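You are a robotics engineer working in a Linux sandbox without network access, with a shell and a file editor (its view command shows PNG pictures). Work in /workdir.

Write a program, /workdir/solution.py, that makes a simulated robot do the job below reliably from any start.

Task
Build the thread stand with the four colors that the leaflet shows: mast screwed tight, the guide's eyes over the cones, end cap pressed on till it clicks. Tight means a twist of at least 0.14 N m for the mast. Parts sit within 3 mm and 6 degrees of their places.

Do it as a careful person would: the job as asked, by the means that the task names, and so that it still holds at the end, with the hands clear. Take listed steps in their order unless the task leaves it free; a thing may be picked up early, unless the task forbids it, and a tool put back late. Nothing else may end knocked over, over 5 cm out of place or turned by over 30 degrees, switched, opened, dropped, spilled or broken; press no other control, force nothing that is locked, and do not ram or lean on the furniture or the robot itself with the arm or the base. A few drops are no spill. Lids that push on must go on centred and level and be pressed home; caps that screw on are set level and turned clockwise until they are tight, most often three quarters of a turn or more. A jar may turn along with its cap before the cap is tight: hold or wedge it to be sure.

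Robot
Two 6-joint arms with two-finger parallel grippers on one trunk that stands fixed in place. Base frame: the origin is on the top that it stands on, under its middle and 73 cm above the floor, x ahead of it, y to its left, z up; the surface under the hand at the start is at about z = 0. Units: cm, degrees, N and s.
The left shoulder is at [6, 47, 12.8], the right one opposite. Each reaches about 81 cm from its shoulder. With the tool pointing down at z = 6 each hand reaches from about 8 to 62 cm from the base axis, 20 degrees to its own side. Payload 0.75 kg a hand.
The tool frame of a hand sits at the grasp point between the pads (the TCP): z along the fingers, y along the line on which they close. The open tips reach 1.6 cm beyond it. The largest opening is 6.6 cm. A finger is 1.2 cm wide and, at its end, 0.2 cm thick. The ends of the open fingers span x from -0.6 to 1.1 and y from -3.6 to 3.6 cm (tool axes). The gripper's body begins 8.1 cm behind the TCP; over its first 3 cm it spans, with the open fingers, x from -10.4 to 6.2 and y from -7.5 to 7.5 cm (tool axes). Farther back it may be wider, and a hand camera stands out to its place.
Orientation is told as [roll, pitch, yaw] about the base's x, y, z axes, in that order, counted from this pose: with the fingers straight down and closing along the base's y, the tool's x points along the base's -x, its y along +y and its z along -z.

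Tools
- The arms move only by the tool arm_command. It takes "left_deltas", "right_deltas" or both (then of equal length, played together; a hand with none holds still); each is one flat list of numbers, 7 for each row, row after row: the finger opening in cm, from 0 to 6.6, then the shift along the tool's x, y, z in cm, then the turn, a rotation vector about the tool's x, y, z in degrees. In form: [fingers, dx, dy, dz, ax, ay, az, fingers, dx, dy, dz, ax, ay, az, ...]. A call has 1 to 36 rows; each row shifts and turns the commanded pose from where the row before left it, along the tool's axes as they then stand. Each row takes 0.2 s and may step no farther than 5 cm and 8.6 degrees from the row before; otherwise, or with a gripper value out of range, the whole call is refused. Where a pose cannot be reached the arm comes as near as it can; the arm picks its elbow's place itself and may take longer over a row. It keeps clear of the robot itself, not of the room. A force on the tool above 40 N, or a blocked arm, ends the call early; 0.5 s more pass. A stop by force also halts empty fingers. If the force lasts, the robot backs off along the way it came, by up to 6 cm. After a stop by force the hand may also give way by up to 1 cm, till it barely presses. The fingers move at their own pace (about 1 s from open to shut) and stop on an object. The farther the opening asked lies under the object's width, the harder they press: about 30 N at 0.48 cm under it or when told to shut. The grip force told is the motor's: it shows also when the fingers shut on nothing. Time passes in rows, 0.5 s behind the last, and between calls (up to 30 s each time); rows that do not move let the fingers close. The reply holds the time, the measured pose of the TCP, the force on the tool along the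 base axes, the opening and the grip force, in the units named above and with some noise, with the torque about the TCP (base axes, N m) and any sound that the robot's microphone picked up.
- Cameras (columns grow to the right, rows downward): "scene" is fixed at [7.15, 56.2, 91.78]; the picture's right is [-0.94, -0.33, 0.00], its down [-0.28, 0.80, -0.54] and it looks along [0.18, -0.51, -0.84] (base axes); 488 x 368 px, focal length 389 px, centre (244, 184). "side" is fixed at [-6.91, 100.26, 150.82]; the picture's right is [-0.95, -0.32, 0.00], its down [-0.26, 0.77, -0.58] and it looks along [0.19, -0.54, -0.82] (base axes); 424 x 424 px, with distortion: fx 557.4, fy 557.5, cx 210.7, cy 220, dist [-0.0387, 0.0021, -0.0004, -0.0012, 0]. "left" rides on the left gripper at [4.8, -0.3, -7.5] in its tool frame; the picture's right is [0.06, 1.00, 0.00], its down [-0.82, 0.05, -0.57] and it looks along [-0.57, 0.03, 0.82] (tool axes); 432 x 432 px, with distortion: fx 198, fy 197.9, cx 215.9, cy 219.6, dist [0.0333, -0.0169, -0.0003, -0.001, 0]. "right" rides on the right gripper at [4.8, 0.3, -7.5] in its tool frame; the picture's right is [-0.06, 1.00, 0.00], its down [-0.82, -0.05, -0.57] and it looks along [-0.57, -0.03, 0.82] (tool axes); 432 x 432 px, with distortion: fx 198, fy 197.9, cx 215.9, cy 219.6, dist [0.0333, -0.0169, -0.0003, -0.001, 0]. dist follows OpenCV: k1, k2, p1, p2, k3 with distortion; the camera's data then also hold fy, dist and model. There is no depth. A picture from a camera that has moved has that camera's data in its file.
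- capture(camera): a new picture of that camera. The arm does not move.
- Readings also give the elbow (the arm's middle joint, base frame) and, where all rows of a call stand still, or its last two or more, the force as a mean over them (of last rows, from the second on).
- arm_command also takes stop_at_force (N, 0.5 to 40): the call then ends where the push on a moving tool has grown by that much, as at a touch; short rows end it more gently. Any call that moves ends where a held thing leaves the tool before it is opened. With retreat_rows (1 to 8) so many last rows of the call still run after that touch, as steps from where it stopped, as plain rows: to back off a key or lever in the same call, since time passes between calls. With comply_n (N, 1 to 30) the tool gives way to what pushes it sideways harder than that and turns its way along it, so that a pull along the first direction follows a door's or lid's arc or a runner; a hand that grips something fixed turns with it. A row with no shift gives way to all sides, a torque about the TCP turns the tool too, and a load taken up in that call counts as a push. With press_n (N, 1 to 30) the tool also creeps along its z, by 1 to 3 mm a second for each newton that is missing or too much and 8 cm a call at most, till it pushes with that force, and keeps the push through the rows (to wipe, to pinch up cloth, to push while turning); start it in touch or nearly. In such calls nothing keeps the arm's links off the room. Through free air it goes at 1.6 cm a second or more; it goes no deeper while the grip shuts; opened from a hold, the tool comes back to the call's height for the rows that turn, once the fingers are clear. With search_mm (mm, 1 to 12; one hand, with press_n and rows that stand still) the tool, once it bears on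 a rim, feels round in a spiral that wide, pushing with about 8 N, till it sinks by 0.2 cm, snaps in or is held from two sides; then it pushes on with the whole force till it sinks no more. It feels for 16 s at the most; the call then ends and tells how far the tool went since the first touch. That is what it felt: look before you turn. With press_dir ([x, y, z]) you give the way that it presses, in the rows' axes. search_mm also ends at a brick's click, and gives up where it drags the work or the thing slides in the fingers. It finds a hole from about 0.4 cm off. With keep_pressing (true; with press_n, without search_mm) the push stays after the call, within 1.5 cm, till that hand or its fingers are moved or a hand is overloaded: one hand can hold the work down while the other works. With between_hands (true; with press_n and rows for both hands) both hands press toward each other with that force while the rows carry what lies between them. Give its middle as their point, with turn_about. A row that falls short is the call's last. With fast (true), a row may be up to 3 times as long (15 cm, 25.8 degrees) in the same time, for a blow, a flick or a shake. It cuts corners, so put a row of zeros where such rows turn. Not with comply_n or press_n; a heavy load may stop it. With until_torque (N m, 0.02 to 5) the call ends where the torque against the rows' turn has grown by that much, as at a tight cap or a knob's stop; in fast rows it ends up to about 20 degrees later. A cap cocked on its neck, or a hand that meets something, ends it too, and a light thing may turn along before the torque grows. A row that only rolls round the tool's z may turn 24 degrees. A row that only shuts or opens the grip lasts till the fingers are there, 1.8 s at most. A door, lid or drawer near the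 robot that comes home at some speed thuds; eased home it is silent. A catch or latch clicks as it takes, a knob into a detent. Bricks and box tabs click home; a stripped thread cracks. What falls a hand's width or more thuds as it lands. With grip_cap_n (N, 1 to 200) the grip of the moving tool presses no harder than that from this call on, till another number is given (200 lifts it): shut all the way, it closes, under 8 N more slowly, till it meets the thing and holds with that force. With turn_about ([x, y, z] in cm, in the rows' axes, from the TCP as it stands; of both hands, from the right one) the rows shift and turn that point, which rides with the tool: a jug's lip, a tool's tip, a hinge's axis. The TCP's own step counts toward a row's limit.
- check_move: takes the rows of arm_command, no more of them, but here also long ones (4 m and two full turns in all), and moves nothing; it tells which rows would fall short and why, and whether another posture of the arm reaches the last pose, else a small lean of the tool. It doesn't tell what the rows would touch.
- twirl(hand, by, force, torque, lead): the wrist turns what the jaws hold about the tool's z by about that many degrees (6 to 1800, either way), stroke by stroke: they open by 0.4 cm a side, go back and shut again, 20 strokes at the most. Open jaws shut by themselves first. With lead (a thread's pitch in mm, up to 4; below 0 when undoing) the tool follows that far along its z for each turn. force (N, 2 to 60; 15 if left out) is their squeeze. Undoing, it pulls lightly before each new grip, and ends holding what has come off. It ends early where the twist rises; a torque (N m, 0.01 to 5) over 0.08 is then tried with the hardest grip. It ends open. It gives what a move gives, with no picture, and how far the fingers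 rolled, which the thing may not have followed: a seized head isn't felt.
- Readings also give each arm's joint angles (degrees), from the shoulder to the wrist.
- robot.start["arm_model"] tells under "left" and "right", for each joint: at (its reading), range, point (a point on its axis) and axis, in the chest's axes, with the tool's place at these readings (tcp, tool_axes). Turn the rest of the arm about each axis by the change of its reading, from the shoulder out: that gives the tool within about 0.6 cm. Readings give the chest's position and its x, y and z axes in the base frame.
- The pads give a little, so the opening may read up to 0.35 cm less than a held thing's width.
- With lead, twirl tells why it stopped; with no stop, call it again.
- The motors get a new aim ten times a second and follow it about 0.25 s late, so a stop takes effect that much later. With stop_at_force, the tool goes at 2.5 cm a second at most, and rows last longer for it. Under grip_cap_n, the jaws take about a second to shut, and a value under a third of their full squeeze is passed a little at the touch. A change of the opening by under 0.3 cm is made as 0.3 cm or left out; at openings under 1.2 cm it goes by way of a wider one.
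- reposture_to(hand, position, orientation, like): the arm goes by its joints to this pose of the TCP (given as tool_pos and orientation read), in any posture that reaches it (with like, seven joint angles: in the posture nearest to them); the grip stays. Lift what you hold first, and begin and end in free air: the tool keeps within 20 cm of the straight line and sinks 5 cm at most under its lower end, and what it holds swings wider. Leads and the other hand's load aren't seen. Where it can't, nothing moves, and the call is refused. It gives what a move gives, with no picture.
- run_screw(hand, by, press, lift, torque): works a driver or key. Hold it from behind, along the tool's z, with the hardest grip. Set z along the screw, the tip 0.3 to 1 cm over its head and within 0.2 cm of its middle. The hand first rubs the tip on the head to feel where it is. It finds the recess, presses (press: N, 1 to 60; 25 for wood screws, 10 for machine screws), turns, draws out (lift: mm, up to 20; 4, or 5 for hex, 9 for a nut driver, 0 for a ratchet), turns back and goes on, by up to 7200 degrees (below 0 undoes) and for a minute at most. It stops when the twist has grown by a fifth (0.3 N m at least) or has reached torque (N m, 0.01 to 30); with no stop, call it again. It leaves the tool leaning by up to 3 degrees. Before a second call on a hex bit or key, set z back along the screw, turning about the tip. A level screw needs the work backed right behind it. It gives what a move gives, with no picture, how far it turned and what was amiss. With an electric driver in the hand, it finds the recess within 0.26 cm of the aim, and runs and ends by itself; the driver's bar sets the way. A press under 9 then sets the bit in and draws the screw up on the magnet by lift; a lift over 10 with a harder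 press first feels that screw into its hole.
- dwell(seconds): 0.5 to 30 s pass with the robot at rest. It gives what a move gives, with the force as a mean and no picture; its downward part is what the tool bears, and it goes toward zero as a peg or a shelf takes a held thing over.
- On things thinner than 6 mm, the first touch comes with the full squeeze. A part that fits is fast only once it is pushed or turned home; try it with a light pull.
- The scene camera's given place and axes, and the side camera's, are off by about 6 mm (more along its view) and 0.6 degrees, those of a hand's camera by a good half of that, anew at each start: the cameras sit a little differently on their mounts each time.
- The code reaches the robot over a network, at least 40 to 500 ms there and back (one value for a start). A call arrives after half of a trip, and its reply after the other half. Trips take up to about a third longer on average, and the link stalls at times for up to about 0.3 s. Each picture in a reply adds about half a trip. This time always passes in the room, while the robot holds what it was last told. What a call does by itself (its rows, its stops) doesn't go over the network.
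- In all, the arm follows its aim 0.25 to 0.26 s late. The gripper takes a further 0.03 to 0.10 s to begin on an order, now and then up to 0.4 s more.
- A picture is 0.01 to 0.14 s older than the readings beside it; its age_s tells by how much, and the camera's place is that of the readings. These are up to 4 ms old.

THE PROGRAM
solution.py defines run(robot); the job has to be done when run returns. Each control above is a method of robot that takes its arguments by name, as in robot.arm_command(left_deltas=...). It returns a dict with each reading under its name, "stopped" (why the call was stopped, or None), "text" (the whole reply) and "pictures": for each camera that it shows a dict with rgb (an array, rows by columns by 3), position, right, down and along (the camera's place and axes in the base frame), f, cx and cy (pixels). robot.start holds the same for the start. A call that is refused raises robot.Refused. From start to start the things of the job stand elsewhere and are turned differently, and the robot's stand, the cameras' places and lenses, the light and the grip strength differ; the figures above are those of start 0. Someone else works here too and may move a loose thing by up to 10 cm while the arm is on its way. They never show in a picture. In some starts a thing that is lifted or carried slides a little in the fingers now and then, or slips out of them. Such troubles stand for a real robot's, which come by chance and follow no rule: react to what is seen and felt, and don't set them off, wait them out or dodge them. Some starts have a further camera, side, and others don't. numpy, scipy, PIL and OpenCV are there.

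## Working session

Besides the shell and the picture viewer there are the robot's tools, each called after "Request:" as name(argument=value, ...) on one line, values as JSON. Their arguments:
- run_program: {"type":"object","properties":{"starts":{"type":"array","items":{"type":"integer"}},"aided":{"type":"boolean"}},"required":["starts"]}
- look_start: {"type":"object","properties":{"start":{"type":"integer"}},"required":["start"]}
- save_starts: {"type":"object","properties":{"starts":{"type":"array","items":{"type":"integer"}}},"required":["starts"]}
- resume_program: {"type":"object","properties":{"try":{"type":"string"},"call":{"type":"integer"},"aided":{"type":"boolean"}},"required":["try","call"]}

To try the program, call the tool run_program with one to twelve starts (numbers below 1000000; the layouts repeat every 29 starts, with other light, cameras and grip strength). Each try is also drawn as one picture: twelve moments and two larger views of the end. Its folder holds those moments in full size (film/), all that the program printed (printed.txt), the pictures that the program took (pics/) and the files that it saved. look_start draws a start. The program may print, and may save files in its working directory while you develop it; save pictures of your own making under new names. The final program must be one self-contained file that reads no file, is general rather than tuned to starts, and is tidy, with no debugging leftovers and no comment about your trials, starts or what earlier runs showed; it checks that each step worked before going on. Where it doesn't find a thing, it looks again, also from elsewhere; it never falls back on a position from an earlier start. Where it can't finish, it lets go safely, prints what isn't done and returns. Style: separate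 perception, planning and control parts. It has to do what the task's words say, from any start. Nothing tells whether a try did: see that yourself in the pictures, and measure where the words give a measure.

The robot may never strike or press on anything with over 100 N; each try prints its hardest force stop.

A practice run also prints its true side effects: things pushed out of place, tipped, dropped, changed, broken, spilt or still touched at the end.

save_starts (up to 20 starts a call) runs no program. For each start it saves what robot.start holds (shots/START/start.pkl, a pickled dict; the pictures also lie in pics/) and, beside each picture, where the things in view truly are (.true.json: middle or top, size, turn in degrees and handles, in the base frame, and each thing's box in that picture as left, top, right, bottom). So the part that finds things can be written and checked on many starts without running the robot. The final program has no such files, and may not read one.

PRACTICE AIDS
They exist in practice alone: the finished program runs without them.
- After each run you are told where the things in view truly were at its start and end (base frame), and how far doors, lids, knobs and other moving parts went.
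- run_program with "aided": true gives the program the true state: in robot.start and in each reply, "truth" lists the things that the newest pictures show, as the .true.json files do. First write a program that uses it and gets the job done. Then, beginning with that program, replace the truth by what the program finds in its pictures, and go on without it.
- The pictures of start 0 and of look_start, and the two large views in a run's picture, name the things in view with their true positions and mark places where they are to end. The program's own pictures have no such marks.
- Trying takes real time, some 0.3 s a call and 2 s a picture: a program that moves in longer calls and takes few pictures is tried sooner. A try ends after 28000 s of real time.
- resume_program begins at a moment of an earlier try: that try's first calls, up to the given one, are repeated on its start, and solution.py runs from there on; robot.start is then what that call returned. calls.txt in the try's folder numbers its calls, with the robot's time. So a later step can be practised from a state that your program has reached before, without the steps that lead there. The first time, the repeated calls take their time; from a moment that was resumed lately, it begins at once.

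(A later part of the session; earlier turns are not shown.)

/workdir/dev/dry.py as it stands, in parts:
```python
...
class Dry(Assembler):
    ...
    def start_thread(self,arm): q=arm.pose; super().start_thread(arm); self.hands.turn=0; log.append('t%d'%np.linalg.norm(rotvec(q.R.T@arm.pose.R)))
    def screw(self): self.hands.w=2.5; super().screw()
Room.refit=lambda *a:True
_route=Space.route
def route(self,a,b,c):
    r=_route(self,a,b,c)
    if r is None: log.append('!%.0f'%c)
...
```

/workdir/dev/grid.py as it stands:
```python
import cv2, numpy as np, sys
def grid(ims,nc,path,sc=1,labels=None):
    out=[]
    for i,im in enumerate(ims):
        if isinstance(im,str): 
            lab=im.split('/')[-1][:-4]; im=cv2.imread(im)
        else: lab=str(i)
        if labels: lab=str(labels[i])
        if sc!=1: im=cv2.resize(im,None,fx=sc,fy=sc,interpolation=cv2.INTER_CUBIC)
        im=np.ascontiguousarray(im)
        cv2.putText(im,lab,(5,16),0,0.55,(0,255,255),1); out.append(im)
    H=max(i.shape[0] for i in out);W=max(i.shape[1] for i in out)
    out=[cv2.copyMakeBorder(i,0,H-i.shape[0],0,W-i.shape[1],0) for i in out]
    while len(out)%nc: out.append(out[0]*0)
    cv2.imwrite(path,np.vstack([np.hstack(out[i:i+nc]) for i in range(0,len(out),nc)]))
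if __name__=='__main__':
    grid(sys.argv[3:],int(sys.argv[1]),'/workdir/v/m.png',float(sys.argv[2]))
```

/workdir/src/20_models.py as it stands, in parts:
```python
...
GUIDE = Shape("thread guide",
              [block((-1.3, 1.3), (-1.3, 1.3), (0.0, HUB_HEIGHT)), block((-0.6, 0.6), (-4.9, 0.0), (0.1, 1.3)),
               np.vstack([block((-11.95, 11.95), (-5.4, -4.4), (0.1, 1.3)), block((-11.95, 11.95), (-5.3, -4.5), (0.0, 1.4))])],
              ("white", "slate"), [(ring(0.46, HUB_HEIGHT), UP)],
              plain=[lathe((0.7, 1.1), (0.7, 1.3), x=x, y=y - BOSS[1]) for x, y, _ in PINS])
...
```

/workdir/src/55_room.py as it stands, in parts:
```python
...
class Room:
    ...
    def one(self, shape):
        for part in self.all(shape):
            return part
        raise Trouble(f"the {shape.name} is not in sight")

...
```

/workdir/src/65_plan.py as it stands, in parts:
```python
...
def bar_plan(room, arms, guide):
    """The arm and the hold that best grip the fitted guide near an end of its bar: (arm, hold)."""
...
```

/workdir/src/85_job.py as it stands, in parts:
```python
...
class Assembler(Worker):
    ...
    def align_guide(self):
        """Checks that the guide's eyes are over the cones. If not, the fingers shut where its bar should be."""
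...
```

```bash
cd /workdir && cat src/00_head.py src/20_models.py src/55_room.py
```

```text
"""Builds the four-cone thread stand that the leaflet shows."""
import functools
import itertools

import cv2
import numpy as np
from scipy import ndimage
from scipy.sparse.csgraph import dijkstra
from scipy.spatial import ConvexHull
from scipy.spatial.transform import Rotation


class Trouble(Exception):
    """A step that did not work out."""
# ======================================================================================
# What the parts and the hands look like (cm, each in its own frame, z up from its foot)
# ======================================================================================
def ring(radius, z, x=0.0, y=0.0, count=40):
    angles = np.arange(count) * 2 * np.pi / count
    return np.stack([x + radius * np.cos(angles), y + radius * np.sin(angles), np.full(count, z)], 1)


def lathe(*profile, x=0.0, y=0.0):
    """Points of a convex body of revolution, from (radius, z) pairs."""
    return np.vstack([ring(radius, z, x, y) for radius, z in profile])


def block(xs, ys, zs):
    return np.array(list(itertools.product(xs, ys, zs)), float)


def surface(pieces):
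    """Points spread over convex pieces, under a centimetre apart."""
    points = []
    for piece in pieces:
        for triangle in piece[ConvexHull(piece).simplices]:
            n = int(np.ptp(triangle, axis=0).max() / 0.5) + 1
            a, b = np.triu_indices(n + 1)
            points.append(np.stack([a, b - a, n - b], 1) @ triangle / n)
    points = np.vstack(points)
    return points[np.unique(np.round(points / 0.8), axis=0, return_index=True)[1]]


class Shape:
    """Convex pieces whose outline shows in some materials, and holes (rim, the way it faces).
    `plain` pieces have no colour of their own, at most telling `rims`; `shiny` ones show part of their
    outline; `bulk` only takes up room. `rests` are the tilts at which the thing can lie on level ground."""

    def __init__(self, name, pieces, materials=(), holes=(), plain=(), rims=(), shiny=(), bulk=(), rests=(0,), spins=False):
        self.name, self.pieces, self.materials, self.plain = name, list(pieces), tuple(materials), [*plain, *shiny]
        self.holes, self.rims, self.shiny, self.rests, self.spins = list(holes), list(rims), list(shiny), rests, spins
        self.solids = self.pieces + self.plain + list(bulk)
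        self.corners = np.vstack(self.solids)
        self.middle = (self.corners.min(0) + self.corners.max(0)) / 2

    def faces(self):
        return [np.unique(ConvexHull(piece).equations.round(3), axis=0) for piece in self.solids]

    def cloud(self):
        return surface(self.solids)

    def skin(self):
        """Points on the coloured surface."""
        return surface(self.pieces)

    def distances(self, points, coloured=False):
        """For each point, a lower bound of its distance; negative inside."""
        faces = self.faces[:len(self.pieces)] if coloured else self.faces
        return np.min([(face[:, :3] @ points.T + face[:, 3:]).max(0) for face in faces], axis=0)

    def distance(self, points):
        """The least of these distances, up to 6 cm."""
        near = ((points > self.corners.min(0) - 6) & (points < self.corners.max(0) + 6)).all(1)
        return self.distances(points[near]).min(initial=6.0)


FINGER_SECTIONS = [(1.6, -0.65, 0.65, 0.25), (-1.5, -0.95, 1.2, 1.3), (-4.5, -1.5, 1.9, 2.8), (-8.1, -2.0, 2.4, 4.2)]
FULL_OPENING = 6.6


@functools.lru_cache(maxsize=None)
def finger_shape(opening):
    """The two fingers and their carriages in the tool's frame."""
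    blade = np.vstack([block((x0, x1), (0.0, thick), (z,)) for z, x0, x1, thick in FINGER_SECTIONS])
    carriage = block((-1.0, 2.95), (1.3, 3.1), (-8.1, -5.0))
    return Shape("fingers", [(piece + [0, opening / 2, 0]) * [1, side, 1] for piece in (blade, carriage) for side in (-1, 1)])


HAND_BODY = Shape("hand", [block((-3.5, 3.5), (-7.5, 7.5), (-12.5, -8.1)),
                           block((-10.5, 0.0), (-2.8, 2.8), (-14.0, -8.1)),
                           block((0.0, 6.3), (-2.5, 2.5), (-11.0, -7.0)),
                           block((-3.8, 3.8), (-3.8, 3.8), (-23.0, -12.0))])
TRUNK = Shape("trunk", [lathe((6.0, 0.0), (6.0, 4.0)), lathe((4.0, 4.0), (3.0, 13.0), (1.0, 40.0))])

PLATE_TOP = 1.5
PINS = np.array([(u, -2.55, PLATE_TOP) for u in (-11.25, -3.75, 3.75, 11.25)])
PIN_LENGTH = 6.3
BOSS = np.array([0.0, 3.75, 2.5])
STUD_LENGTH = 1.7
PLATE_CORNERS = [(13.65, -4.55), (13.65, -0.05), (2.73, 4.52)]
PLATE = np.vstack([lathe((1.35, 0.5), (1.35, PLATE_TOP), x=side * x, y=y) for x, y in PLATE_CORNERS for side in (-1, 1)])
BASE = Shape("base", [PLATE, lathe((1.3, PLATE_TOP), (1.3, BOSS[2]), y=BOSS[1])], ("slate", "black"),
             plain=[lathe((0.4, BOSS[2]), (0.4, BOSS[2] + STUD_LENGTH), y=BOSS[1])],
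             shiny=[lathe((0.29, 0.0), (0.29, PIN_LENGTH - 0.25), (0.2, PIN_LENGTH)) + pin for pin in PINS],
             bulk=[block((-12, 12), (-4, 0), (0, 0.5))])

HOLDER_FLANGE = 0.4
HOLDER = Shape("cone holder", [lathe((2.64, 0.0), (2.64, HOLDER_FLANGE)),
                               lathe((2.05, HOLDER_FLANGE), (1.63, 3.55), (1.37, 4.1))],
               ("yellow",), [(ring(0.32, 4.1), UP), (ring(0.32, 0.0), -UP)], rests=(0, 108, 180), spins=True)

THREAD_COLOURS = ("blue", "white", "black", "beige", "red")
CONES = {colour: Shape(colour + " cone", [lathe((2.8, 1.03), (1.86, 9.8))], (colour,), [(ring(0.69, 11.0), UP)],
                       plain=[lathe((2.3, 0.0), (2.2, 1.03)), lathe((1.31, 9.8), (1.19, 11.0))],
                       rests=(0, 96), spins=True) for colour in THREAD_COLOURS}

COLLAR = (18.25, 19.95)
MAST_LENGTH = 22.5
MAST_STARTED, MAST_SEATED = 0.84, 0.3  # its foot over the boss, at the thread's start and end
MAST = Shape("mast", [lathe((1.25, COLLAR[0]), (1.25, COLLAR[1]))], ("black", "slate"),
             plain=[lathe((0.9, 0.0), (0.9, 1.9)), lathe((0.45, 1.9), (0.45, COLLAR[0])),
                    lathe((0.4, COLLAR[1]), (0.4, MAST_LENGTH))], rims=[(ring(0.9, 1.9), UP)], spins=True)
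PEG_BLOCK_TOP = 1.6
PEG_BLOCK = Shape("peg block", [block((-3.0, 3.0), (-3.0, 3.0), (PEG_BLOCK_TOP - 0.01, PEG_BLOCK_TOP))], ("beige",),
                  bulk=[block((-3.0, 3.0), (-3.0, 3.0), (0.0, PEG_BLOCK_TOP))])

HUB_HEIGHT = 1.4
GUIDE = Shape("thread guide",
              [block((-1.3, 1.3), (-1.3, 1.3), (0.0, HUB_HEIGHT)), block((-0.6, 0.6), (-4.9, 0.0), (0.1, 1.3)),
               np.vstack([block((-11.95, 11.95), (-5.4, -4.4), (0.1, 1.3)), block((-11.95, 11.95), (-5.3, -4.5), (0.0, 1.4))])],
              ("white", "slate"), [(ring(0.46, HUB_HEIGHT), UP)],
              plain=[lathe((0.7, 1.1), (0.7, 1.3), x=x, y=y - BOSS[1]) for x, y, _ in PINS])

CAP_HEIGHT = 2.0
CAP = Shape("end cap", [lathe((1.1, 0.0), (1.1, 1.65), (0.75, 1.86), (0.2, CAP_HEIGHT))], ("black", "slate"),
            rests=(0, 90, 180), spins=True)


def on_leaflet(spots, lift=0.0):
    """Points of the leaning sheet, from (right, up) places on it."""
    right, up = np.moveaxis(np.asarray(spots, float), -1, 0)
    return np.stack([0.5 * up - lift, -right, 0.866 * up], -1)


# The leaflet is known by its two dark drawings of the base. Each cone is drawn in its step and
# in the finished stand, in the order of PINS; bare paper lies beside each drawing.
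LEAFLET_PLATES = [[(1.33, 1.85), (1.33, 5.6), (8.3, 8.53), (11.78, 8.53), (18.7, 5.6), (18.7, 1.85)],
                  [(-19.63, 22.0), (-18.9, 23.1), (-13.85, 23.15), (-10.66, 21.83), (-10.66, 21.1), (-11.3, 20.46)]]
LEAFLET = Shape("leaflet", [np.vstack([on_leaflet(plate), on_leaflet(plate, 0.02)]) for plate in LEAFLET_PLATES],
                ("black", "slate"),
                bulk=[np.vstack([block((0.0, 19.8), (-21, 21), (0.0,)), on_leaflet([(-21, 30.6), (21, 30.6)])])])
LEAFLET_CONES = [[(1.99, 24.05), (-12.87, 4.7)], [(3.97, 23.76), (-11.05, 4.4)],
                 [(16.12, 24.05), (-9.24, 4.07)], [(18.2, 23.65), (-7.48, 3.8)]]
LEAFLET_PAPER = [[(6.5, 24.0), (-15.0, 5.0)], [(6.5, 24.0), (-11.5, 7.2)],
                 [(13.0, 25.8), (-7.5, 7.0)], [(13.0, 25.8), (-5.0, 4.5)]]


class Part:
    """A thing in the room: its shape, where it is believed to be and, once fitted, its seat on the base."""

    def __init__(self, shape, pose):
        self.shape, self.pose, self.seat, self.doubted = shape, pose, None, False

    @property
    def middle(self):
        return self.pose(self.shape.middle)
# ======================================================================================
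# Perception: keeping track of the room
# ======================================================================================
INVENTORY = {LEAFLET: 1, BASE: 1, PEG_BLOCK: 1, MAST: 1,
             **{CONES[colour]: 1 for colour in ("red", "beige", "blue", "black", "white")},
             HOLDER: 4, GUIDE: 1, CAP: 1}
WIDE_SEARCH = (12, 8, 5, 3, 2)


def contrast(view, shape, pose):
    """How much more of a shape's materials shows just inside its outline than just outside."""
    points, normals = contour(view, [pose(piece) for piece in shape.pieces], finger_hulls(view), spacing=8)
    across = view.project(points)[:, None] + normals[:, None] * np.array([[-12], [-6], [6], [12]])
    return np.sum(sample(view.share(*shape.materials), across) @ [1, 1, -1, -1]) / (len(points) + 5)


def likely_slips(view, shape, prior, pads):
    """The poses into which a held part has most likely slid or pivoted."""
    along, closing = view.tool.R.T[:2]
    pivots = [0] if shape is MAST else range(-100, 101, 10)
    poses = [prior.shifted(along * side - prior.axis * sink).turned(closing * pivot, pads)
             for pivot in pivots for sink in np.arange(-1.0, 4.1, 0.5) for side in (-1, -0.5, 0, 0.5, 1)]
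    poses.sort(key=lambda pose: -contrast(view, shape, pose))
    if shape is MAST:
        return [pose.turned(closing * pivot, pads) for pose in poses[:2] for pivot in range(-30, 31, 2)]
    return poses[:20]


def leanings(shape, pose):
    """A pose and, for the mast, those into which it tips on its foot while it is not screwed on."""
    leans = np.vstack([ring(lean, 0.0, count=int(2.2 * lean)) for lean in (3, 6, 9, 12)]) if shape is MAST else []
    return [pose] + [pose.turned(lean) for lean in leans]


def fit_load(view, load, others):
    """Finds a held part in the hand's picture; it may have slid or pivoted between the pads."""
    prior, pads = view.tool @ load.pose, view.tool([0, 0, 1.1])
    spread = (3, 3, 0.01, 1, 1, 0.3) if load.shape is MAST else (3, 3, 3, 0.3, 0.3, 0.3)
    starts = [prior] + [prior.turned(turn, pads) for turn in ring(1.0, 0.0, count=4) if load.shape is MAST]
    fit = best_fit(fit_pose([view], load.shape, prior, spread, others, start=start) for start in starts)
    if fit.share < 0.75:
        wide = best_fit(fit_pose([view], load.shape, start, spread, others, WIDE_SEARCH)
                        for start in likely_slips(view, load.shape, prior, pads))
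        fit = wide if wide.holds(0.68) and wide.grade > fit.grade + 0.1 else fit
    if fit.holds(0.45, 20):
        load.pose = view.tool.inverse() @ fit.pose
    view.carried = [Part(load.shape, view.tool @ load.pose)]
    return fit.holds(0.45, 20)


class Room:
    """The board and the parts that lie about or are fitted to the base."""

    def __init__(self, calibration):
        self.calibration, self.parts = calibration, []
        self.feet = [chain.shoulder for chain in calibration.chains.values()]

    @property
    def board(self):
        return self.calibration.board

    def all(self, shape):
        return [part for part in self.parts if part.shape is shape]

    def one(self, shape):
        for part in self.all(shape):
            return part
        raise Trouble(f"the {shape.name} is not in sight")

    def others(self, part):
        return [other for other in self.parts if other is not part]

    def place(self, part, pose):
        part.pose = pose
        base = self.one(BASE)
        if part.seat:
            part.seat = base.pose.inverse() @ pose
        for other in self.parts:
            if other.seat:
                other.pose = base.pose @ other.seat

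    def refit(self, part, views):
        """Follows a part in new views, first taking it that it rests as it did; tells whether it is there."""
        others = self.others(part)
        level = lies_level(part.shape, part.pose, self.board)
        tilt, height = (0.05, 0.03) if level else {BASE: (0.1, 0.05), GUIDE: (5.0, 0.2)}.get(part.shape, (1.0, 0.2))
        yaw = 0.05 if part.shape.spins and part.pose.tilt < 3 else 5
        prior = flat_pose(*part.pose.p, part.pose.yaw) if level and part.pose.tilt < 3 else part.pose
        fit = fit_pose(views, part.shape, prior, (tilt, tilt, yaw, 1, 1, height), others)
        if not fit.holds(0.8, 15):
            tilt = 3 if part.shape in (BASE, MAST) else 6
            wide = best_fit(fit_pose(views, part.shape, start, (tilt, tilt, 2 * yaw, 1.5, 1.5, 0.5), others, WIDE_SEARCH)
                            for start in leanings(part.shape, part.pose))
            fit = wide if wide.grade > fit.grade + 0.1 else fit
            if not fit.holds():
                return False
        self.place(part, fit.pose)
        return True

    def check(self, view):
        """Raises Trouble if a loose part that should show in a view is gone."""
        for part in self.parts:
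            if part.seat or part.doubted or part.shape in (LEAFLET, MAST) or np.linalg.norm(part.middle - view.pose.p) > 32:
                continue
            points = part.pose(part.shape.skin)
            seen = ~hidden(view, points, blockers(view, self.others(part), part.middle))
            if seen.mean() > 0.6 and sample(view.share(*part.shape.materials), view.project(points[seen])).mean() < 0.12:
                part.doubted = True
                raise Trouble(f"a {part.shape.name} is no longer where it was")

    def _confirm(self, part, views):
        near = [view for view in nearest_views(views, part.middle, 7) if np.linalg.norm(view.pose.p - part.middle) < 50]
        return part.seat or part.shape is LEAFLET or len(near) < 2 or self.refit(part, near)

    def _find_on_pin(self, views, shape, poses):
        """Adds a part that sits on a pin, in about one of these poses."""
        if any(flat_distance(part.pose.p, poses[0].p) < 2.5 for part in self.all(shape)):
            return
        views, spread = nearest_views(views, poses[0](shape.pieces[0].mean(0)), 7), (3, 3, 2, 0.15, 0.15, 0.4)
        fit = best_fit(fit_pose(views, shape, pose, spread, self.parts, WIDE_SEARCH[1:])
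                       for station in poses for pose in leanings(shape, station))
        if fit.holds(0.6):
            self.parts.append(Part(shape, fit.pose))

    def _find_base(self, chart):
        fitted = [part for part in self.parts if part.seat]
        self.parts = [part for part in self.parts if not part.seat]
        self.parts += [Part(BASE, fit.pose) for fit in find_parts(chart, self, BASE, 1)] + fitted
        if fitted:
            self.place(self.one(BASE), self.one(BASE).pose)

    def take_stock(self, views, held=(), step=None):
        """Keeps the parts that the views bear out and searches them for the rest. The part of the
        step that is under way may be on its pin."""
        def missing(shape):
            return INVENTORY[shape] - len(self.all(shape)) - held.count(shape)

        self.parts = [part for part in self.parts if self._confirm(part, views)]
        middle = self.board.p[1]
        chart = MaterialMap(views, (8, middle - 62), (72, middle + 62))
        for shape in INVENTORY:
            if step and shape is step.shape and missing(shape):
                self._find_on_pin(views, shape, step.stations(self.one(BASE).pose))
            if not missing(shape):
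                continue
            if shape is BASE:
                self._find_base(chart)
            elif shape is MAST:
                for block in self.all(PEG_BLOCK):
                    self._find_on_pin(views, MAST, [block.pose.raised(PEG_BLOCK_TOP)])
            else:
                self.parts += [Part(shape, fit.pose) for fit in find_parts(chart, self, shape, missing(shape))]
```

```bash
cd /workdir && cat src/60_space.py src/70_control.py
```

```text
# ======================================================================================
# Planning: postures and free paths
# ======================================================================================
EASY_POSTURE = np.array([[-150, 150], [-95, 64], [20, 170], [-130, 130], [14, 118], [-165, 165]])
POSTURE_MARGIN = np.array([6, 6, 12, 6, 6, 6])
BACK_OFF = 6.0


def segment_distance(points, a, b):
    along = np.clip((points - a) @ (b - a) / ((b - a) @ (b - a)), 0, 1)
    return np.linalg.norm(points - a - along[:, None] * (b - a), axis=1).min(initial=99.0)


def strain(q):
    """How awkward a posture is: a stretched elbow, a twisted or straight wrist and joints near their limits."""
    spare = np.minimum(q - EASY_POSTURE[:, 0], EASY_POSTURE[:, 1] - q) / POSTURE_MARGIN
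    return ((max(0, 45 - q[2]) / 10) ** 2 + (q[3] / 45) ** 2 + (max(0, 30 - q[4]) / 8) ** 2 + (q[5] / 110) ** 2
            + 16 * max(0, 1 - spare.min()) ** 2)


def joint_distance(a, b):
    """About how far, in cm, the hand goes between two postures."""
    return np.abs((b - a) * [0.9, 0.9, 0.7, 0.35, 0.4, 0.25]).max(-1)


def joint_path(corners):
    steps = [np.linspace(a, b, int(joint_distance(a, b) / 1.2) + 2)[1:] for a, b in zip(corners, corners[1:])]
    return np.vstack([corners[0]] + steps)


def joint_steps(path, parts):
    """A path with each of its steps cut into parts."""
    return np.vstack([np.linspace(a, b, parts, endpoint=False) for a, b in zip(path, path[1:])])


class Space:
    """The room as one arm meets it, with what that arm carries."""

    def __init__(self, room, arm, opening, load=None, ignore=None, extra=()):
        self.arm, self.board, self.load, self.leaflets = arm, room.board, load, room.all(LEAFLET)
        clouds = [part.pose(part.shape.cloud) for part in room.others(ignore) if part.shape is not LEAFLET]
        self.obstacles = np.vstack([TRUNK.cloud[::3], *extra, *clouds])
        self.tall = self.obstacles[self.obstacles[:, 2] > 9]
        self.fingers = finger_shape(round(opening, 1))

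    def posture(self, pose):
        """Joint angles for a tool pose, or None where it isn't in easy reach."""
        q = self.arm.solve(pose)
        if q is None or (q < EASY_POSTURE[:, 0]).any() or (q > EASY_POSTURE[:, 1]).any():
            return None
        return q

    def gap(self, q, low=False):
        """The least distance of arm and load from anything. If `low`, the fingers may skim what is under them."""
        tool, joints = self.arm.place(q)
        body, fingers = tool(HAND_BODY.corners), tool(self.fingers.corners)
        hand = np.vstack([body, fingers])
        local = tool.local(self.obstacles)
        skim = (fingers[:, 2] - ground_height(self.board, fingers)).min()
        beside = local[self.obstacles[:, 2] > fingers[:, 2].min() - 0.1] if low else local
        gaps = [HAND_BODY.distance(local), self.fingers.distance(beside) + 0.6 * low,
                (body[:, 2] - ground_height(self.board, body)).min(), 6.0 if low and skim > 0 else skim,
                flat_distance(tool.p, joints[1]) - 12, ([68, 88] - np.abs(hand[:, :2])).min(),
                segment_distance(self.tall, joints[3], joints[4]) - 4.5,
                segment_distance(self.tall, joints[2], joints[3]) - 3.5,
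                segment_distance(self.tall, joints[1], joints[2]) - 3.5]
        if self.load:
            pose = tool @ self.load.pose
            corners = pose(self.load.shape.corners[::4])
            hand = np.vstack([hand, corners])
            gaps += [self.load.shape.distance(pose.local(self.obstacles)),
                     (corners[:, 2] - ground_height(self.board, corners)).min()]
        return min(gaps + [LEAFLET.distance(leaflet.pose.local(hand)) - 0.5 for leaflet in self.leaflets])

    def backed(self, pose, distance=BACK_OFF):
        """A tool pose drawn back along the fingers, leaning outward as far as it takes to reach it; or None."""
        back = pose @ Pose((0, 0, -distance))
        outward = cross(unit((pose.p - self.arm.chain.shoulder) * [1, 1, 0]), UP)
        options = (back.turned(outward * lean) for lean in range(0, 21, 4))
        return next((option for option in options if self.posture(option) is not None), None)

    def best(self, options, rise, limit=np.inf):
        """Of (cost, tool pose) options to work at and `rise` (a vector) above, the least awkward: (cost, pose)."""
        rated = []
        for cost, pose in options:
            top = self.posture(pose.shifted(rise))
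            q = None if top is None else self.posture(pose)
            if q is not None:
                rated.append((cost + max(strain(q), strain(top)), pose, q, top))
        best = (limit, None)
        for cost, pose, q, top in sorted(rated, key=lambda option: option[0]):
            if cost >= best[0]:
                break
            gap = self.gap(q, low=True)
            back = self.backed(pose) if gap > 0.8 else None
            if back:
                gap = min([gap] + [self.gap(way, low=True) for way in (top, (q + top) / 2, self.posture(back))])
                if gap > 0.8 and cost + max(0, 3 - gap) ** 2 < best[0]:
                    best = (cost + max(0, 3 - gap) ** 2, pose)
        return best if best[1] else (np.inf, None)

    def _lifted(self, q, height):
        """This posture with the hand raised, and drawn in toward the shoulder as far as needed."""
        pose = self.arm.place(q)[0]
        inward = unit((self.arm.chain.shoulder - pose.p) * [1, 1, 0])
        options = (self.posture(pose.raised(height).shifted(inward * back)) for back in range(0, 18, 3))
        return next((found for found in options if found is not None), None)

    def _waypoints(self, start, goal):
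        """Postures over both ends and scattered about the way between them."""
        found = [self._lifted(end, height) for end in (start, goal) for height in (4, 8, 13, 19, 26)]
        chance = np.random.default_rng(0)
        for share in np.linspace(0, 1, 90):
            pose = self.arm.place(start + share * (goal - start))[0]
            if self.load is not None and self.load.shape in (MAST, GUIDE):
                pose = Pose(pose.p, swing((pose @ self.load.pose).axis, UP) @ pose.R)
            found.append(self.posture(pose.shifted(chance.uniform((-18, -18, -2), (18, 18, 14)))))
        return [q for q in found if q is not None]

    def route(self, start, goal, clearance):
        """A short path between two postures that keeps a clearance, less only near its ends; or None."""
        ends = [min(clearance, self.gap(q)) - 0.15 for q in (start, goal)]

        def clear(q):
            ramps = (end + 0.1 * clearance * max(0, joint_distance(at, q) - 5) for end, at in zip(ends, (start, goal)))
            return self.gap(q) >= min(clearance, *ramps)

        def free(a, b):
            return all(clear(q) for q in np.random.default_rng(0).permutation(joint_path([a, b])))

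        if free(start, goal):
            return joint_path([start, goal])
        nodes = np.array([start, goal] + [q for q in self._waypoints(start, goal) if clear(q)])
        lengths, checked = joint_distance(nodes[:, None], nodes[None]) + 6.0, set()
        while True:
            before, order = dijkstra(lengths, indices=1, return_predecessors=True)[1], [0]
            if before[0] < 0:
                return None
            while order[-1] != 1:
                order.append(before[order[-1]])
            for a, b in zip(order, order[1:]):
                if (a, b) not in checked and not free(nodes[a], nodes[b]):
                    lengths[a, b] = lengths[b, a] = 0
                    break
                checked.add((a, b))
            else:
                return joint_path(nodes[order])
# ======================================================================================
# Control: moving soft arms accurately
# ======================================================================================
class Arm:
    """One arm. Its joints trail their commands by a sag and by a play that follows the last move."""
    SAG = np.array([0.0, -0.88, -0.45, 0.0, 0.0, 0.0])
    PLAY = np.array([0.16, 0.75, 0.38, 0.17, 0.17, 0.16])
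    FINE = np.array([0.0, 0.3, 0.3, 1.0, 1.0, 0.0])  # how fit each joint is for small steps
    STIFFNESS = np.array([43.0, 265.0, 227.0, 10.4, 37.0, 10.4])  # N m a radian

    def __init__(self, hand, calibration):
        self.hand, self.calibration, self.chain = hand, calibration, calibration.chains[hand]
        self.way, self.aim = np.zeros(6), None
        self.grip, self.load, self.width = FULL_OPENING, None, None

    def note(self, reply):
        turn = Rotation.from_euler("xyz", reply[self.hand + "_orientation"], degrees=True).as_matrix()
        self.read = Pose(reply[self.hand + "_tool_pos"], turn @ TOOL_DOWN)
        self.opening = reply[self.hand + "_opening"]
        self.force = np.array(reply[self.hand + "_contact_force"])
        self.torque = np.array(reply[self.hand + "_torque"])
        joints, finer = np.array(reply[self.hand + "_joint angles"])[Chain.JOINTS], self.chain.inverse(self.read)
        self.read_q = finer if finer is not None and np.abs(finer - joints).max() < 2 else joints

    def resume(self):
        """Takes the command to be where a free arm's would be."""
        self.aim = self.read_q + self.SAG + self.way * self.PLAY

    @property
    def q(self):
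        return self.read_q + self.calibration.offsets(self.hand, self.read_q)

    @property
    def pose(self):
        return self.place(self.q)[0]

    def place(self, q):
        """The true tool pose and a point on each joint's axis, for true joint angles."""
        tool, _, joints = self.chain.forward(q)
        return tool.shifted(self.calibration.shift(self.hand)), joints

    def solve(self, pose):
        return self.chain.inverse(pose.shifted(-self.calibration.shift(self.hand)))

    def line(self, start, goal):
        """Postures along a straight line between two tool poses."""
        count = int(max(np.linalg.norm(goal.p - start.p), np.linalg.norm(rotvec(start.R.T @ goal.R)) / 4) / 1.5) + 2
        path = [self.solve(start.toward(goal, share)) for share in np.linspace(0, 1, count)]
        if any(q is None for q in path):
            raise Trouble("a place is out of reach")

    def steer(self, q, point):
        """The joints' steps for each cm that a point of the tool is to go along x, y and z."""
        tool, axes, joints = self.chain.forward(q)
        return self.FINE[:, None] * np.linalg.pinv(Chain.jacobian(axes, joints, tool(point))[3:] * self.FINE)

    def bend(self, q, force):
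        """How far the joints' command must lie beyond a posture for the tool to push with a force."""
        tool, axes, joints = self.chain.forward(q)
        return np.degrees(cross(axes, tool.p - joints) @ force / 100 / self.STIFFNESS)

    def cloud(self):
        tool, joints = self.place(self.q)
        links = np.vstack([np.linspace(joints[1], joints[2], 12), np.linspace(joints[2], joints[4], 12)])
        hand = np.vstack([HAND_BODY.cloud[::5], finger_shape(round(self.opening, 1)).cloud[::3]])
        return np.vstack([tool(hand)] + [links + 4 * side for side in np.vstack([np.eye(3), -np.eye(3)])])

    def paced(self, path, speed):
        """The path cut into rows of at most `speed` cm, with a gentle start and end."""
        poses = [self.chain.forward(q)[0] for q in path]
        length = np.r_[0, np.cumsum([max(np.linalg.norm(b.p - a.p), 0.55 * np.linalg.norm(rotvec(a.R.T @ b.R)), 1e-6)
                                     for a, b in zip(poses, poses[1:])])]
        steps = next(s for s in (np.minimum(np.minimum(np.arange(1, n + 1), np.arange(n, 0, -1) - 0.4) / 2.5, 1)
                                 for n in itertools.count(1)) if speed * s.sum() >= length[-1])
        at = np.cumsum(steps) / steps.sum() * length[-1]
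        return np.stack([np.interp(at, length, path[:, j]) for j in range(6)], 1)

    def rows(self, postures):
        """The rows that take the arm through these true postures."""
        rows, last, pose = [], self.q, self.chain.forward(self.aim)[0]
        for q in postures:
            moves = np.abs(q - last) > 0.15 * self.PLAY
            self.way, last = np.where(moves, np.sign(q - last), self.way), np.where(moves, q, last)
            offsets = self.calibration.offsets(self.hand, q - self.calibration.offsets(self.hand, q))
            self.aim = q - offsets + self.SAG + self.way * self.PLAY
            goal = self.chain.forward(self.aim)[0]
            count = int(max(np.linalg.norm(goal.p - pose.p) / 4.9, np.linalg.norm(rotvec(pose.R.T @ goal.R)) / 8.5)) + 1
            for k in range(count):
                step = pose.toward(goal, k / count).inverse() @ pose.toward(goal, (k + 1) / count)
                rows.append([self.grip, *step.p, *rotvec(step.R)])
            pose = goal
        return rows

    def still(self, count=1):
        return [[self.grip, 0, 0, 0, 0, 0, 0]] * count


class Hands:
    """Both arms and their cameras."""

    def __init__(self, robot):
        self.robot = robot
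        self.calibration = Calibration({hand: Chain(robot.start, hand) for hand in ("left", "right")})
        self.arms = self.left, self.right = [Arm(hand, self.calibration) for hand in ("left", "right")]
        self.gains = {hand: np.ones(3) for hand in ("left", "right")}
        self.heard = ""
        self.note(robot.start)
        for arm in self.arms:
            arm.resume()

    def other(self, arm):
        return self.right if arm is self.left else self.left

    def note(self, reply):
        self.heard += str(reply.get("heard") or "")
        for arm in self.arms:
            arm.note(reply)
        return reply

    def send(self, rows, **options):
        """Plays rows for one or both arms; tells whether they ended at the torque asked for."""
        count = max(len(own) for own in rows.values())
        rows = {arm: own + arm.still(count - len(own)) for arm, own in rows.items()}
        for first in range(0, count, 36):
            deltas = {arm.hand + "_deltas": [float(v) for row in own[first:first + 36] for v in row]
                      for arm, own in rows.items()}
            stopped = self.note(self.robot.arm_command(**deltas, **options))["stopped"]
            if stopped:
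                for arm in rows:
                    arm.way, arm.aim = np.zeros(6), arm.read_q.copy()
                if "until_torque" in options and "torque" in stopped:
                    return True
                raise Trouble(stopped)
        return False

    def follow(self, paths, speed=3.5, free=True, **options):
        """Moves arms along paths of true postures. `free` tells that nothing is in the way."""
        stopped = self.send({arm: arm.rows(arm.paced(path, speed)) for arm, path in paths.items()}, **options)
        if free and not stopped:
            for arm in paths:
                arm.resume()
        return stopped

    def set_grip(self, arm, opening, **options):
        arm.grip = float(np.clip(opening, 0, FULL_OPENING))
        self.send({arm: arm.still(2)}, **options)

    def relax(self, arm):
        """Takes out of the command whatever pushes on the work, so that nothing springs on release."""
        arm.way = np.zeros(6)
        self.send({arm: arm.rows([arm.q]) + arm.still()})

    def nudge(self, arm, shift, point):
        """A small step of a point of the tool. It goes most of the way sideways, so as not to overshoot."""
        q, arm.way = arm.q, arm.way * (arm.FINE > 0)
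        self.follow({arm: np.array([q, q + arm.steer(q, point) @ (shift * [0.8, 0.8, 1.0])])})

    def picture(self, arm):
        picture = self.robot.capture(camera=arm.hand)["pictures"][arm.hand]
        view = View(picture, arm.hand, arm.read_q, arm.read, arm.opening)
        self.gains[arm.hand] = view.balance(self.gains[arm.hand])
        return view

    def look(self, arm):
        view = self.picture(arm)
        self.calibration.add(view)
        return view
```

```bash
cd /workdir/dev && head -20 t17.py && grep -n "exec\|import" S.py | head; cat build.py
```

```text
from S import *
import json
def truth(s):
    T={}
    for f in glob.glob(f'/workdir/shots/{s%29}/**/*.true.json',recursive=True):
        d=json.load(open(f)); d=d if isinstance(d,list) else d.get('things',d)
        for t in d: T[(t['name'],tuple(t['centre']))]=t
    return list(T.values())
KINDS=[('cone stand base',BASE,1),('thread guide',GUIDE,1),('cone holder',HOLDER,4),('end cap',CAP,1),('peg block',PEG_BLOCK,1)]+[(c+' thread cone',CONES[c],1) for c in THREAD_COLOURS]
if __name__=='__main__':
  for s in map(int,sys.argv[1:]):
    L,V=load(f'021_start{s}'); x=L['marks']['surveyed'][1]['cal'][0]; board=flat_pose(x[-3],x[-2],.9,x[-1]); T=truth(s)
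    tb=[t for t in T if t['name']=='green work board'][0]; TB=flat_pose(*tb['centre'][:2],.9,0)
    t0=time.time(); chart=MaterialMap(V,(8,board.p[1]-62),(54,board.p[1]+62)); out=[]; parts=[]
    for n,sh,k in KINDS:
        F=find_parts(chart,board,sh,k,parts); tt=[t for t in T if t['name']==n]
        if len(F)<k: out.append('MISSING '+n)
        for f in F:
            parts.append(Part(n,sh,f.pose)); m=(TB@board.inverse()@f.pose)(sh.middle); t=min(tt,key=lambda t:np.linalg.norm(t['centre']-m)); e=np.linalg.norm((t['centre']-m)[:2])
            out.append('%s %.2f'%(n.replace('cone ','').replace('stand ','').replace('thread ','')[:5],f.share)+(' e%.1f'%e if e>.6 else '')+(' t%.1f/%d'%(f.pose.tilt,t['tilt']) if f.pose.tilt>.5 or t['tilt'] else ''))
1:import sys,glob,pickle,time; sys.path.insert(0,'/workdir/dev')
2:for _f in sorted(glob.glob('/workdir/src/*.py')): exec(compile(open(_f).read(),_f,'exec'))
3:from grid import grid
import glob,sys,pickle,base64
def text(extra=(),pre=''):
    t='\n\n'.join(open(f).read().rstrip('\n')+'\n' for f in sorted(glob.glob('/workdir/src/*.py'))+list(extra)).replace('\n\n\n\n','\n\n\n')
    return t+pre
if __name__=='__main__':
    a=sys.argv[1:]; pre=''
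    if a and a[0]=='--state':
        run,name=a[1].split(':'); a=a[2:]
        L=pickle.load(open(glob.glob(f'/workdir/runs/{run}/log.pkl')[0],'rb')); n,s=L['marks'][name]
        pre='\nimport base64\nRESUME=(%d,%r,pickle.loads(base64.b64decode(%r)))\n'%(n,name,base64.b64encode(pickle.dumps(s)).decode()); print('resume call',n, list(L['marks']))
    open('/workdir/solution.py','w').write(text(a,pre))
```

```bash
cd /workdir/dev && python3 - <<'E'
s=open('dry.py').read()
s=s.replace("Room.refit=lambda *a:True\n","Room.refit=lambda *a:True\nimport S\nS.peeks=lambda *a:[np.zeros(3)]\n")
s=s.replace("    def screw(self): self.hands.w=2.5; super().screw()","    def screw(self): self.hands.w=2.5; super().screw()\n    def align_guide(self): a,h=bar_plan(self.room,self.arms,self.room.one(GUIDE)); log.append('bar%s%d'%(a.hand[0],h.lean)); super().align_guide()")
open('dry.py','w').write(s)
E
(OMP_NUM_THREADS=1 python3 dry.py 0 1 2 3 4 5 6 7 8 9 10 11 12 13 > /tmp/dryA.txt 2>&1 &) ; OMP_NUM_THREADS=1 python3 dry.py 14 15 16 17 18 19 20 21 23 24 25 26 27 28 > /tmp/dryB.txt 2>&1; sleep 20; cat /tmp/dryA.txt /tmp/dryB.txt; cd ..; python3 dev/build.py dev/rec.py
```

```text
0 25s/370s |L10|L0|L0|L10|cR0|cR0|cR10|cR0>(13,-10)L10|M L0 !4 t159 screw L0/320|G L10|C  i3L0 barl0
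1 25s/397s |L10|L0|L0|L0|cR0|cR0|cR10|cR0>(13,5)L0|M L0 t149 screw L0/320|G R0>(40,-1)L10|C  i3L20 barr0
2 17s/376s |L0|L0|L0|L0|cR0>(13,8)L0|cR29|cR20|cR0|M L0 t150 screw L0/320|G L10|C  i3L0 barl0
3 21s/395s |L0|L0|L0|L20|cR20|cR0|cR52>(13,-31)R0|cR0|M L22 t50 screw R0/320|G R0>(37,-20)R29h (c7 e36) tilt23|C  i3L29 barr0
4 19s/370s |L0|L0|L10|L20|cR20|cR10|cR0|cR0|M L8 t120 screw L0/320|G L10>(37,15)L29 (c9 e30)|C  i3L20 barl0
5 21s/381s |L20|L0|L10|L10|cR0|cR0|cR20 (c6 e53)|cR0>(13,5)L0|M L0 t149 screw L0/320|G L10>(34,31)L20|C  i3L10 barl0
6 18s/376s |L0|L0|L0|L0|cR29|cR10|cR52>(13,-26)R0|cR0|M L8 t110 screw R0/320|G L10|C  i3L10 barr0
7 31s/377s |L20|L0|L0|L0|cR0|cR0|cR0|cR10|M L8 !4 t90 screw R0/320|G L10>(31,32)L29 (c7 e39)|C  i3L20 barl0
8 18s/368s |L0|L0|L0|L10|cR0>(13,6)L0|cR20|cR10|cR0|M L8 t150 screw L0/320|G L10h !4|C  i3L10 barl0
9 16s/368s |L0|L0|L0|L10|cR0>(13,6)L0|cR20|cR10|cR0|M L8 t150 screw L0/320|G L10h !4|C  i3L10 barl0
10 22s/362s |L10|L0|L0|L10|cR0|cR0|cR10|cR20|M L8 !4 t120 screw R0/320|G L20 (c7 e28)|C  i3L10 barl0
11 21s/394s |L20|L0|L0|L10|cR0|cR0|cR10|cR0>(13,5)L0|M L0 t149 screw L0/320|G L0>(34,35)L10|C  i3L10 barr0
12 16s/334s |L0|L0|L0|L20|cR29|cR10|cR0|cR0|M L14 t70 screw L11/150|G L10h>(43,26)L29 (c7 e41)|C  i3L20 barr0
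14 27s/404s |L20|L0|L0|L0|cR0|cR0|cR52>(36,-34)R10|cR0>(13,5)L0|M L8 t150 screw L0/320|G R0>(40,-26)R20 (c6 e30)|C  i3L10 barl0
15 18s/378s |L0|L0|L0|L10 !4|cR0>(28,0)L0|cR29|cR10|cR0|M L0 t160 screw L0/320|G L0|C  i3L0 barl0
16 27s/381s |L0|L0|L0|L20|cR29|cR10|cR0|cR0|M L14 t70 screw L11/150|G L10h>(43,26)L29 (c7 e41)|C  i3L55>(13,-13) !4 i3L20 barr0
17 17s/360s |L10|L0|L0|L0|cR0|cR0|cR0|cR20|M L0 t159 screw L0/320|G R20|C  i3L0 barr0
18 17s/331s |L0|L0|L0|L20|cR29|cR10|cR0|cR0|M L14 t70 screw L11/150|G L10h>(43,26)L29 (c7 e41)|C  i3L20 barr0
19 19s/368s |L10|L0|L0|L0|cR0|cR0|cR10|cR10>(13,9)L0|M L0 t149 screw L0/320|G L10|C  i3L10 barr0
20 18s/357s |L0|L0|L0|L20|cR0>(13,5)L0|cR10|cR0|cR0|M L14 t70 screw L11/150|G L0>(40,26)L29 (c7 e41)|C  i3L20 barr0
21 17s/357s |L0|L0|L10|L0>(16,-6)R0|cR20|cR0|cR0|cR0|M L22 t40 screw R15/180|G R0>(40,-19) !4R20|C  i3L29 barl0
23 20s/383s |L0|L0|L0|L10|cR10|cL20|cR0>(13,3)L0|cL29|M L0 t149 screw L0/320|G L0|C  i3L0 barl0
24 17s/351s |L0|L0|L0|L20|cR29|cR10|cR0|cR0|M L14 t70 screw L11/150|G R10>(37,-17)R40 (c13 e31) tilt18|C  i3L20 barr0
25 17s/361s |L0|L0|L10|L10>(16,-10)R0|cR20|cR0|cR0|cR0|M L22 t40 screw R15/170|G R0>(34,-41)R20 tilt23|C  i3L29 barl0
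26 22s/387s |L0|L0|L0|L10|cR0|cR10|cR0>(13,2)L0|cR0>(13,2)L0|M L0 !4 t150 screw L0/320|G L0|C  i3L0 barl0
27 18s/329s |L0|L0|L0|L20|cR29|cR10|cR0|cR0|M L14 t70 screw L11/150|G L10h>(43,26)L29 (c7 e41)|C  i3L20 barr0
28 19s/369s |L0|L0|L0|L20|cR0>(13,5)L0|cR10|cR0|cR0|M L14 t70 screw L11/150|G L10h>(31,25)L29 (c7 e42) tilt20|C  i3L20 barr0
```

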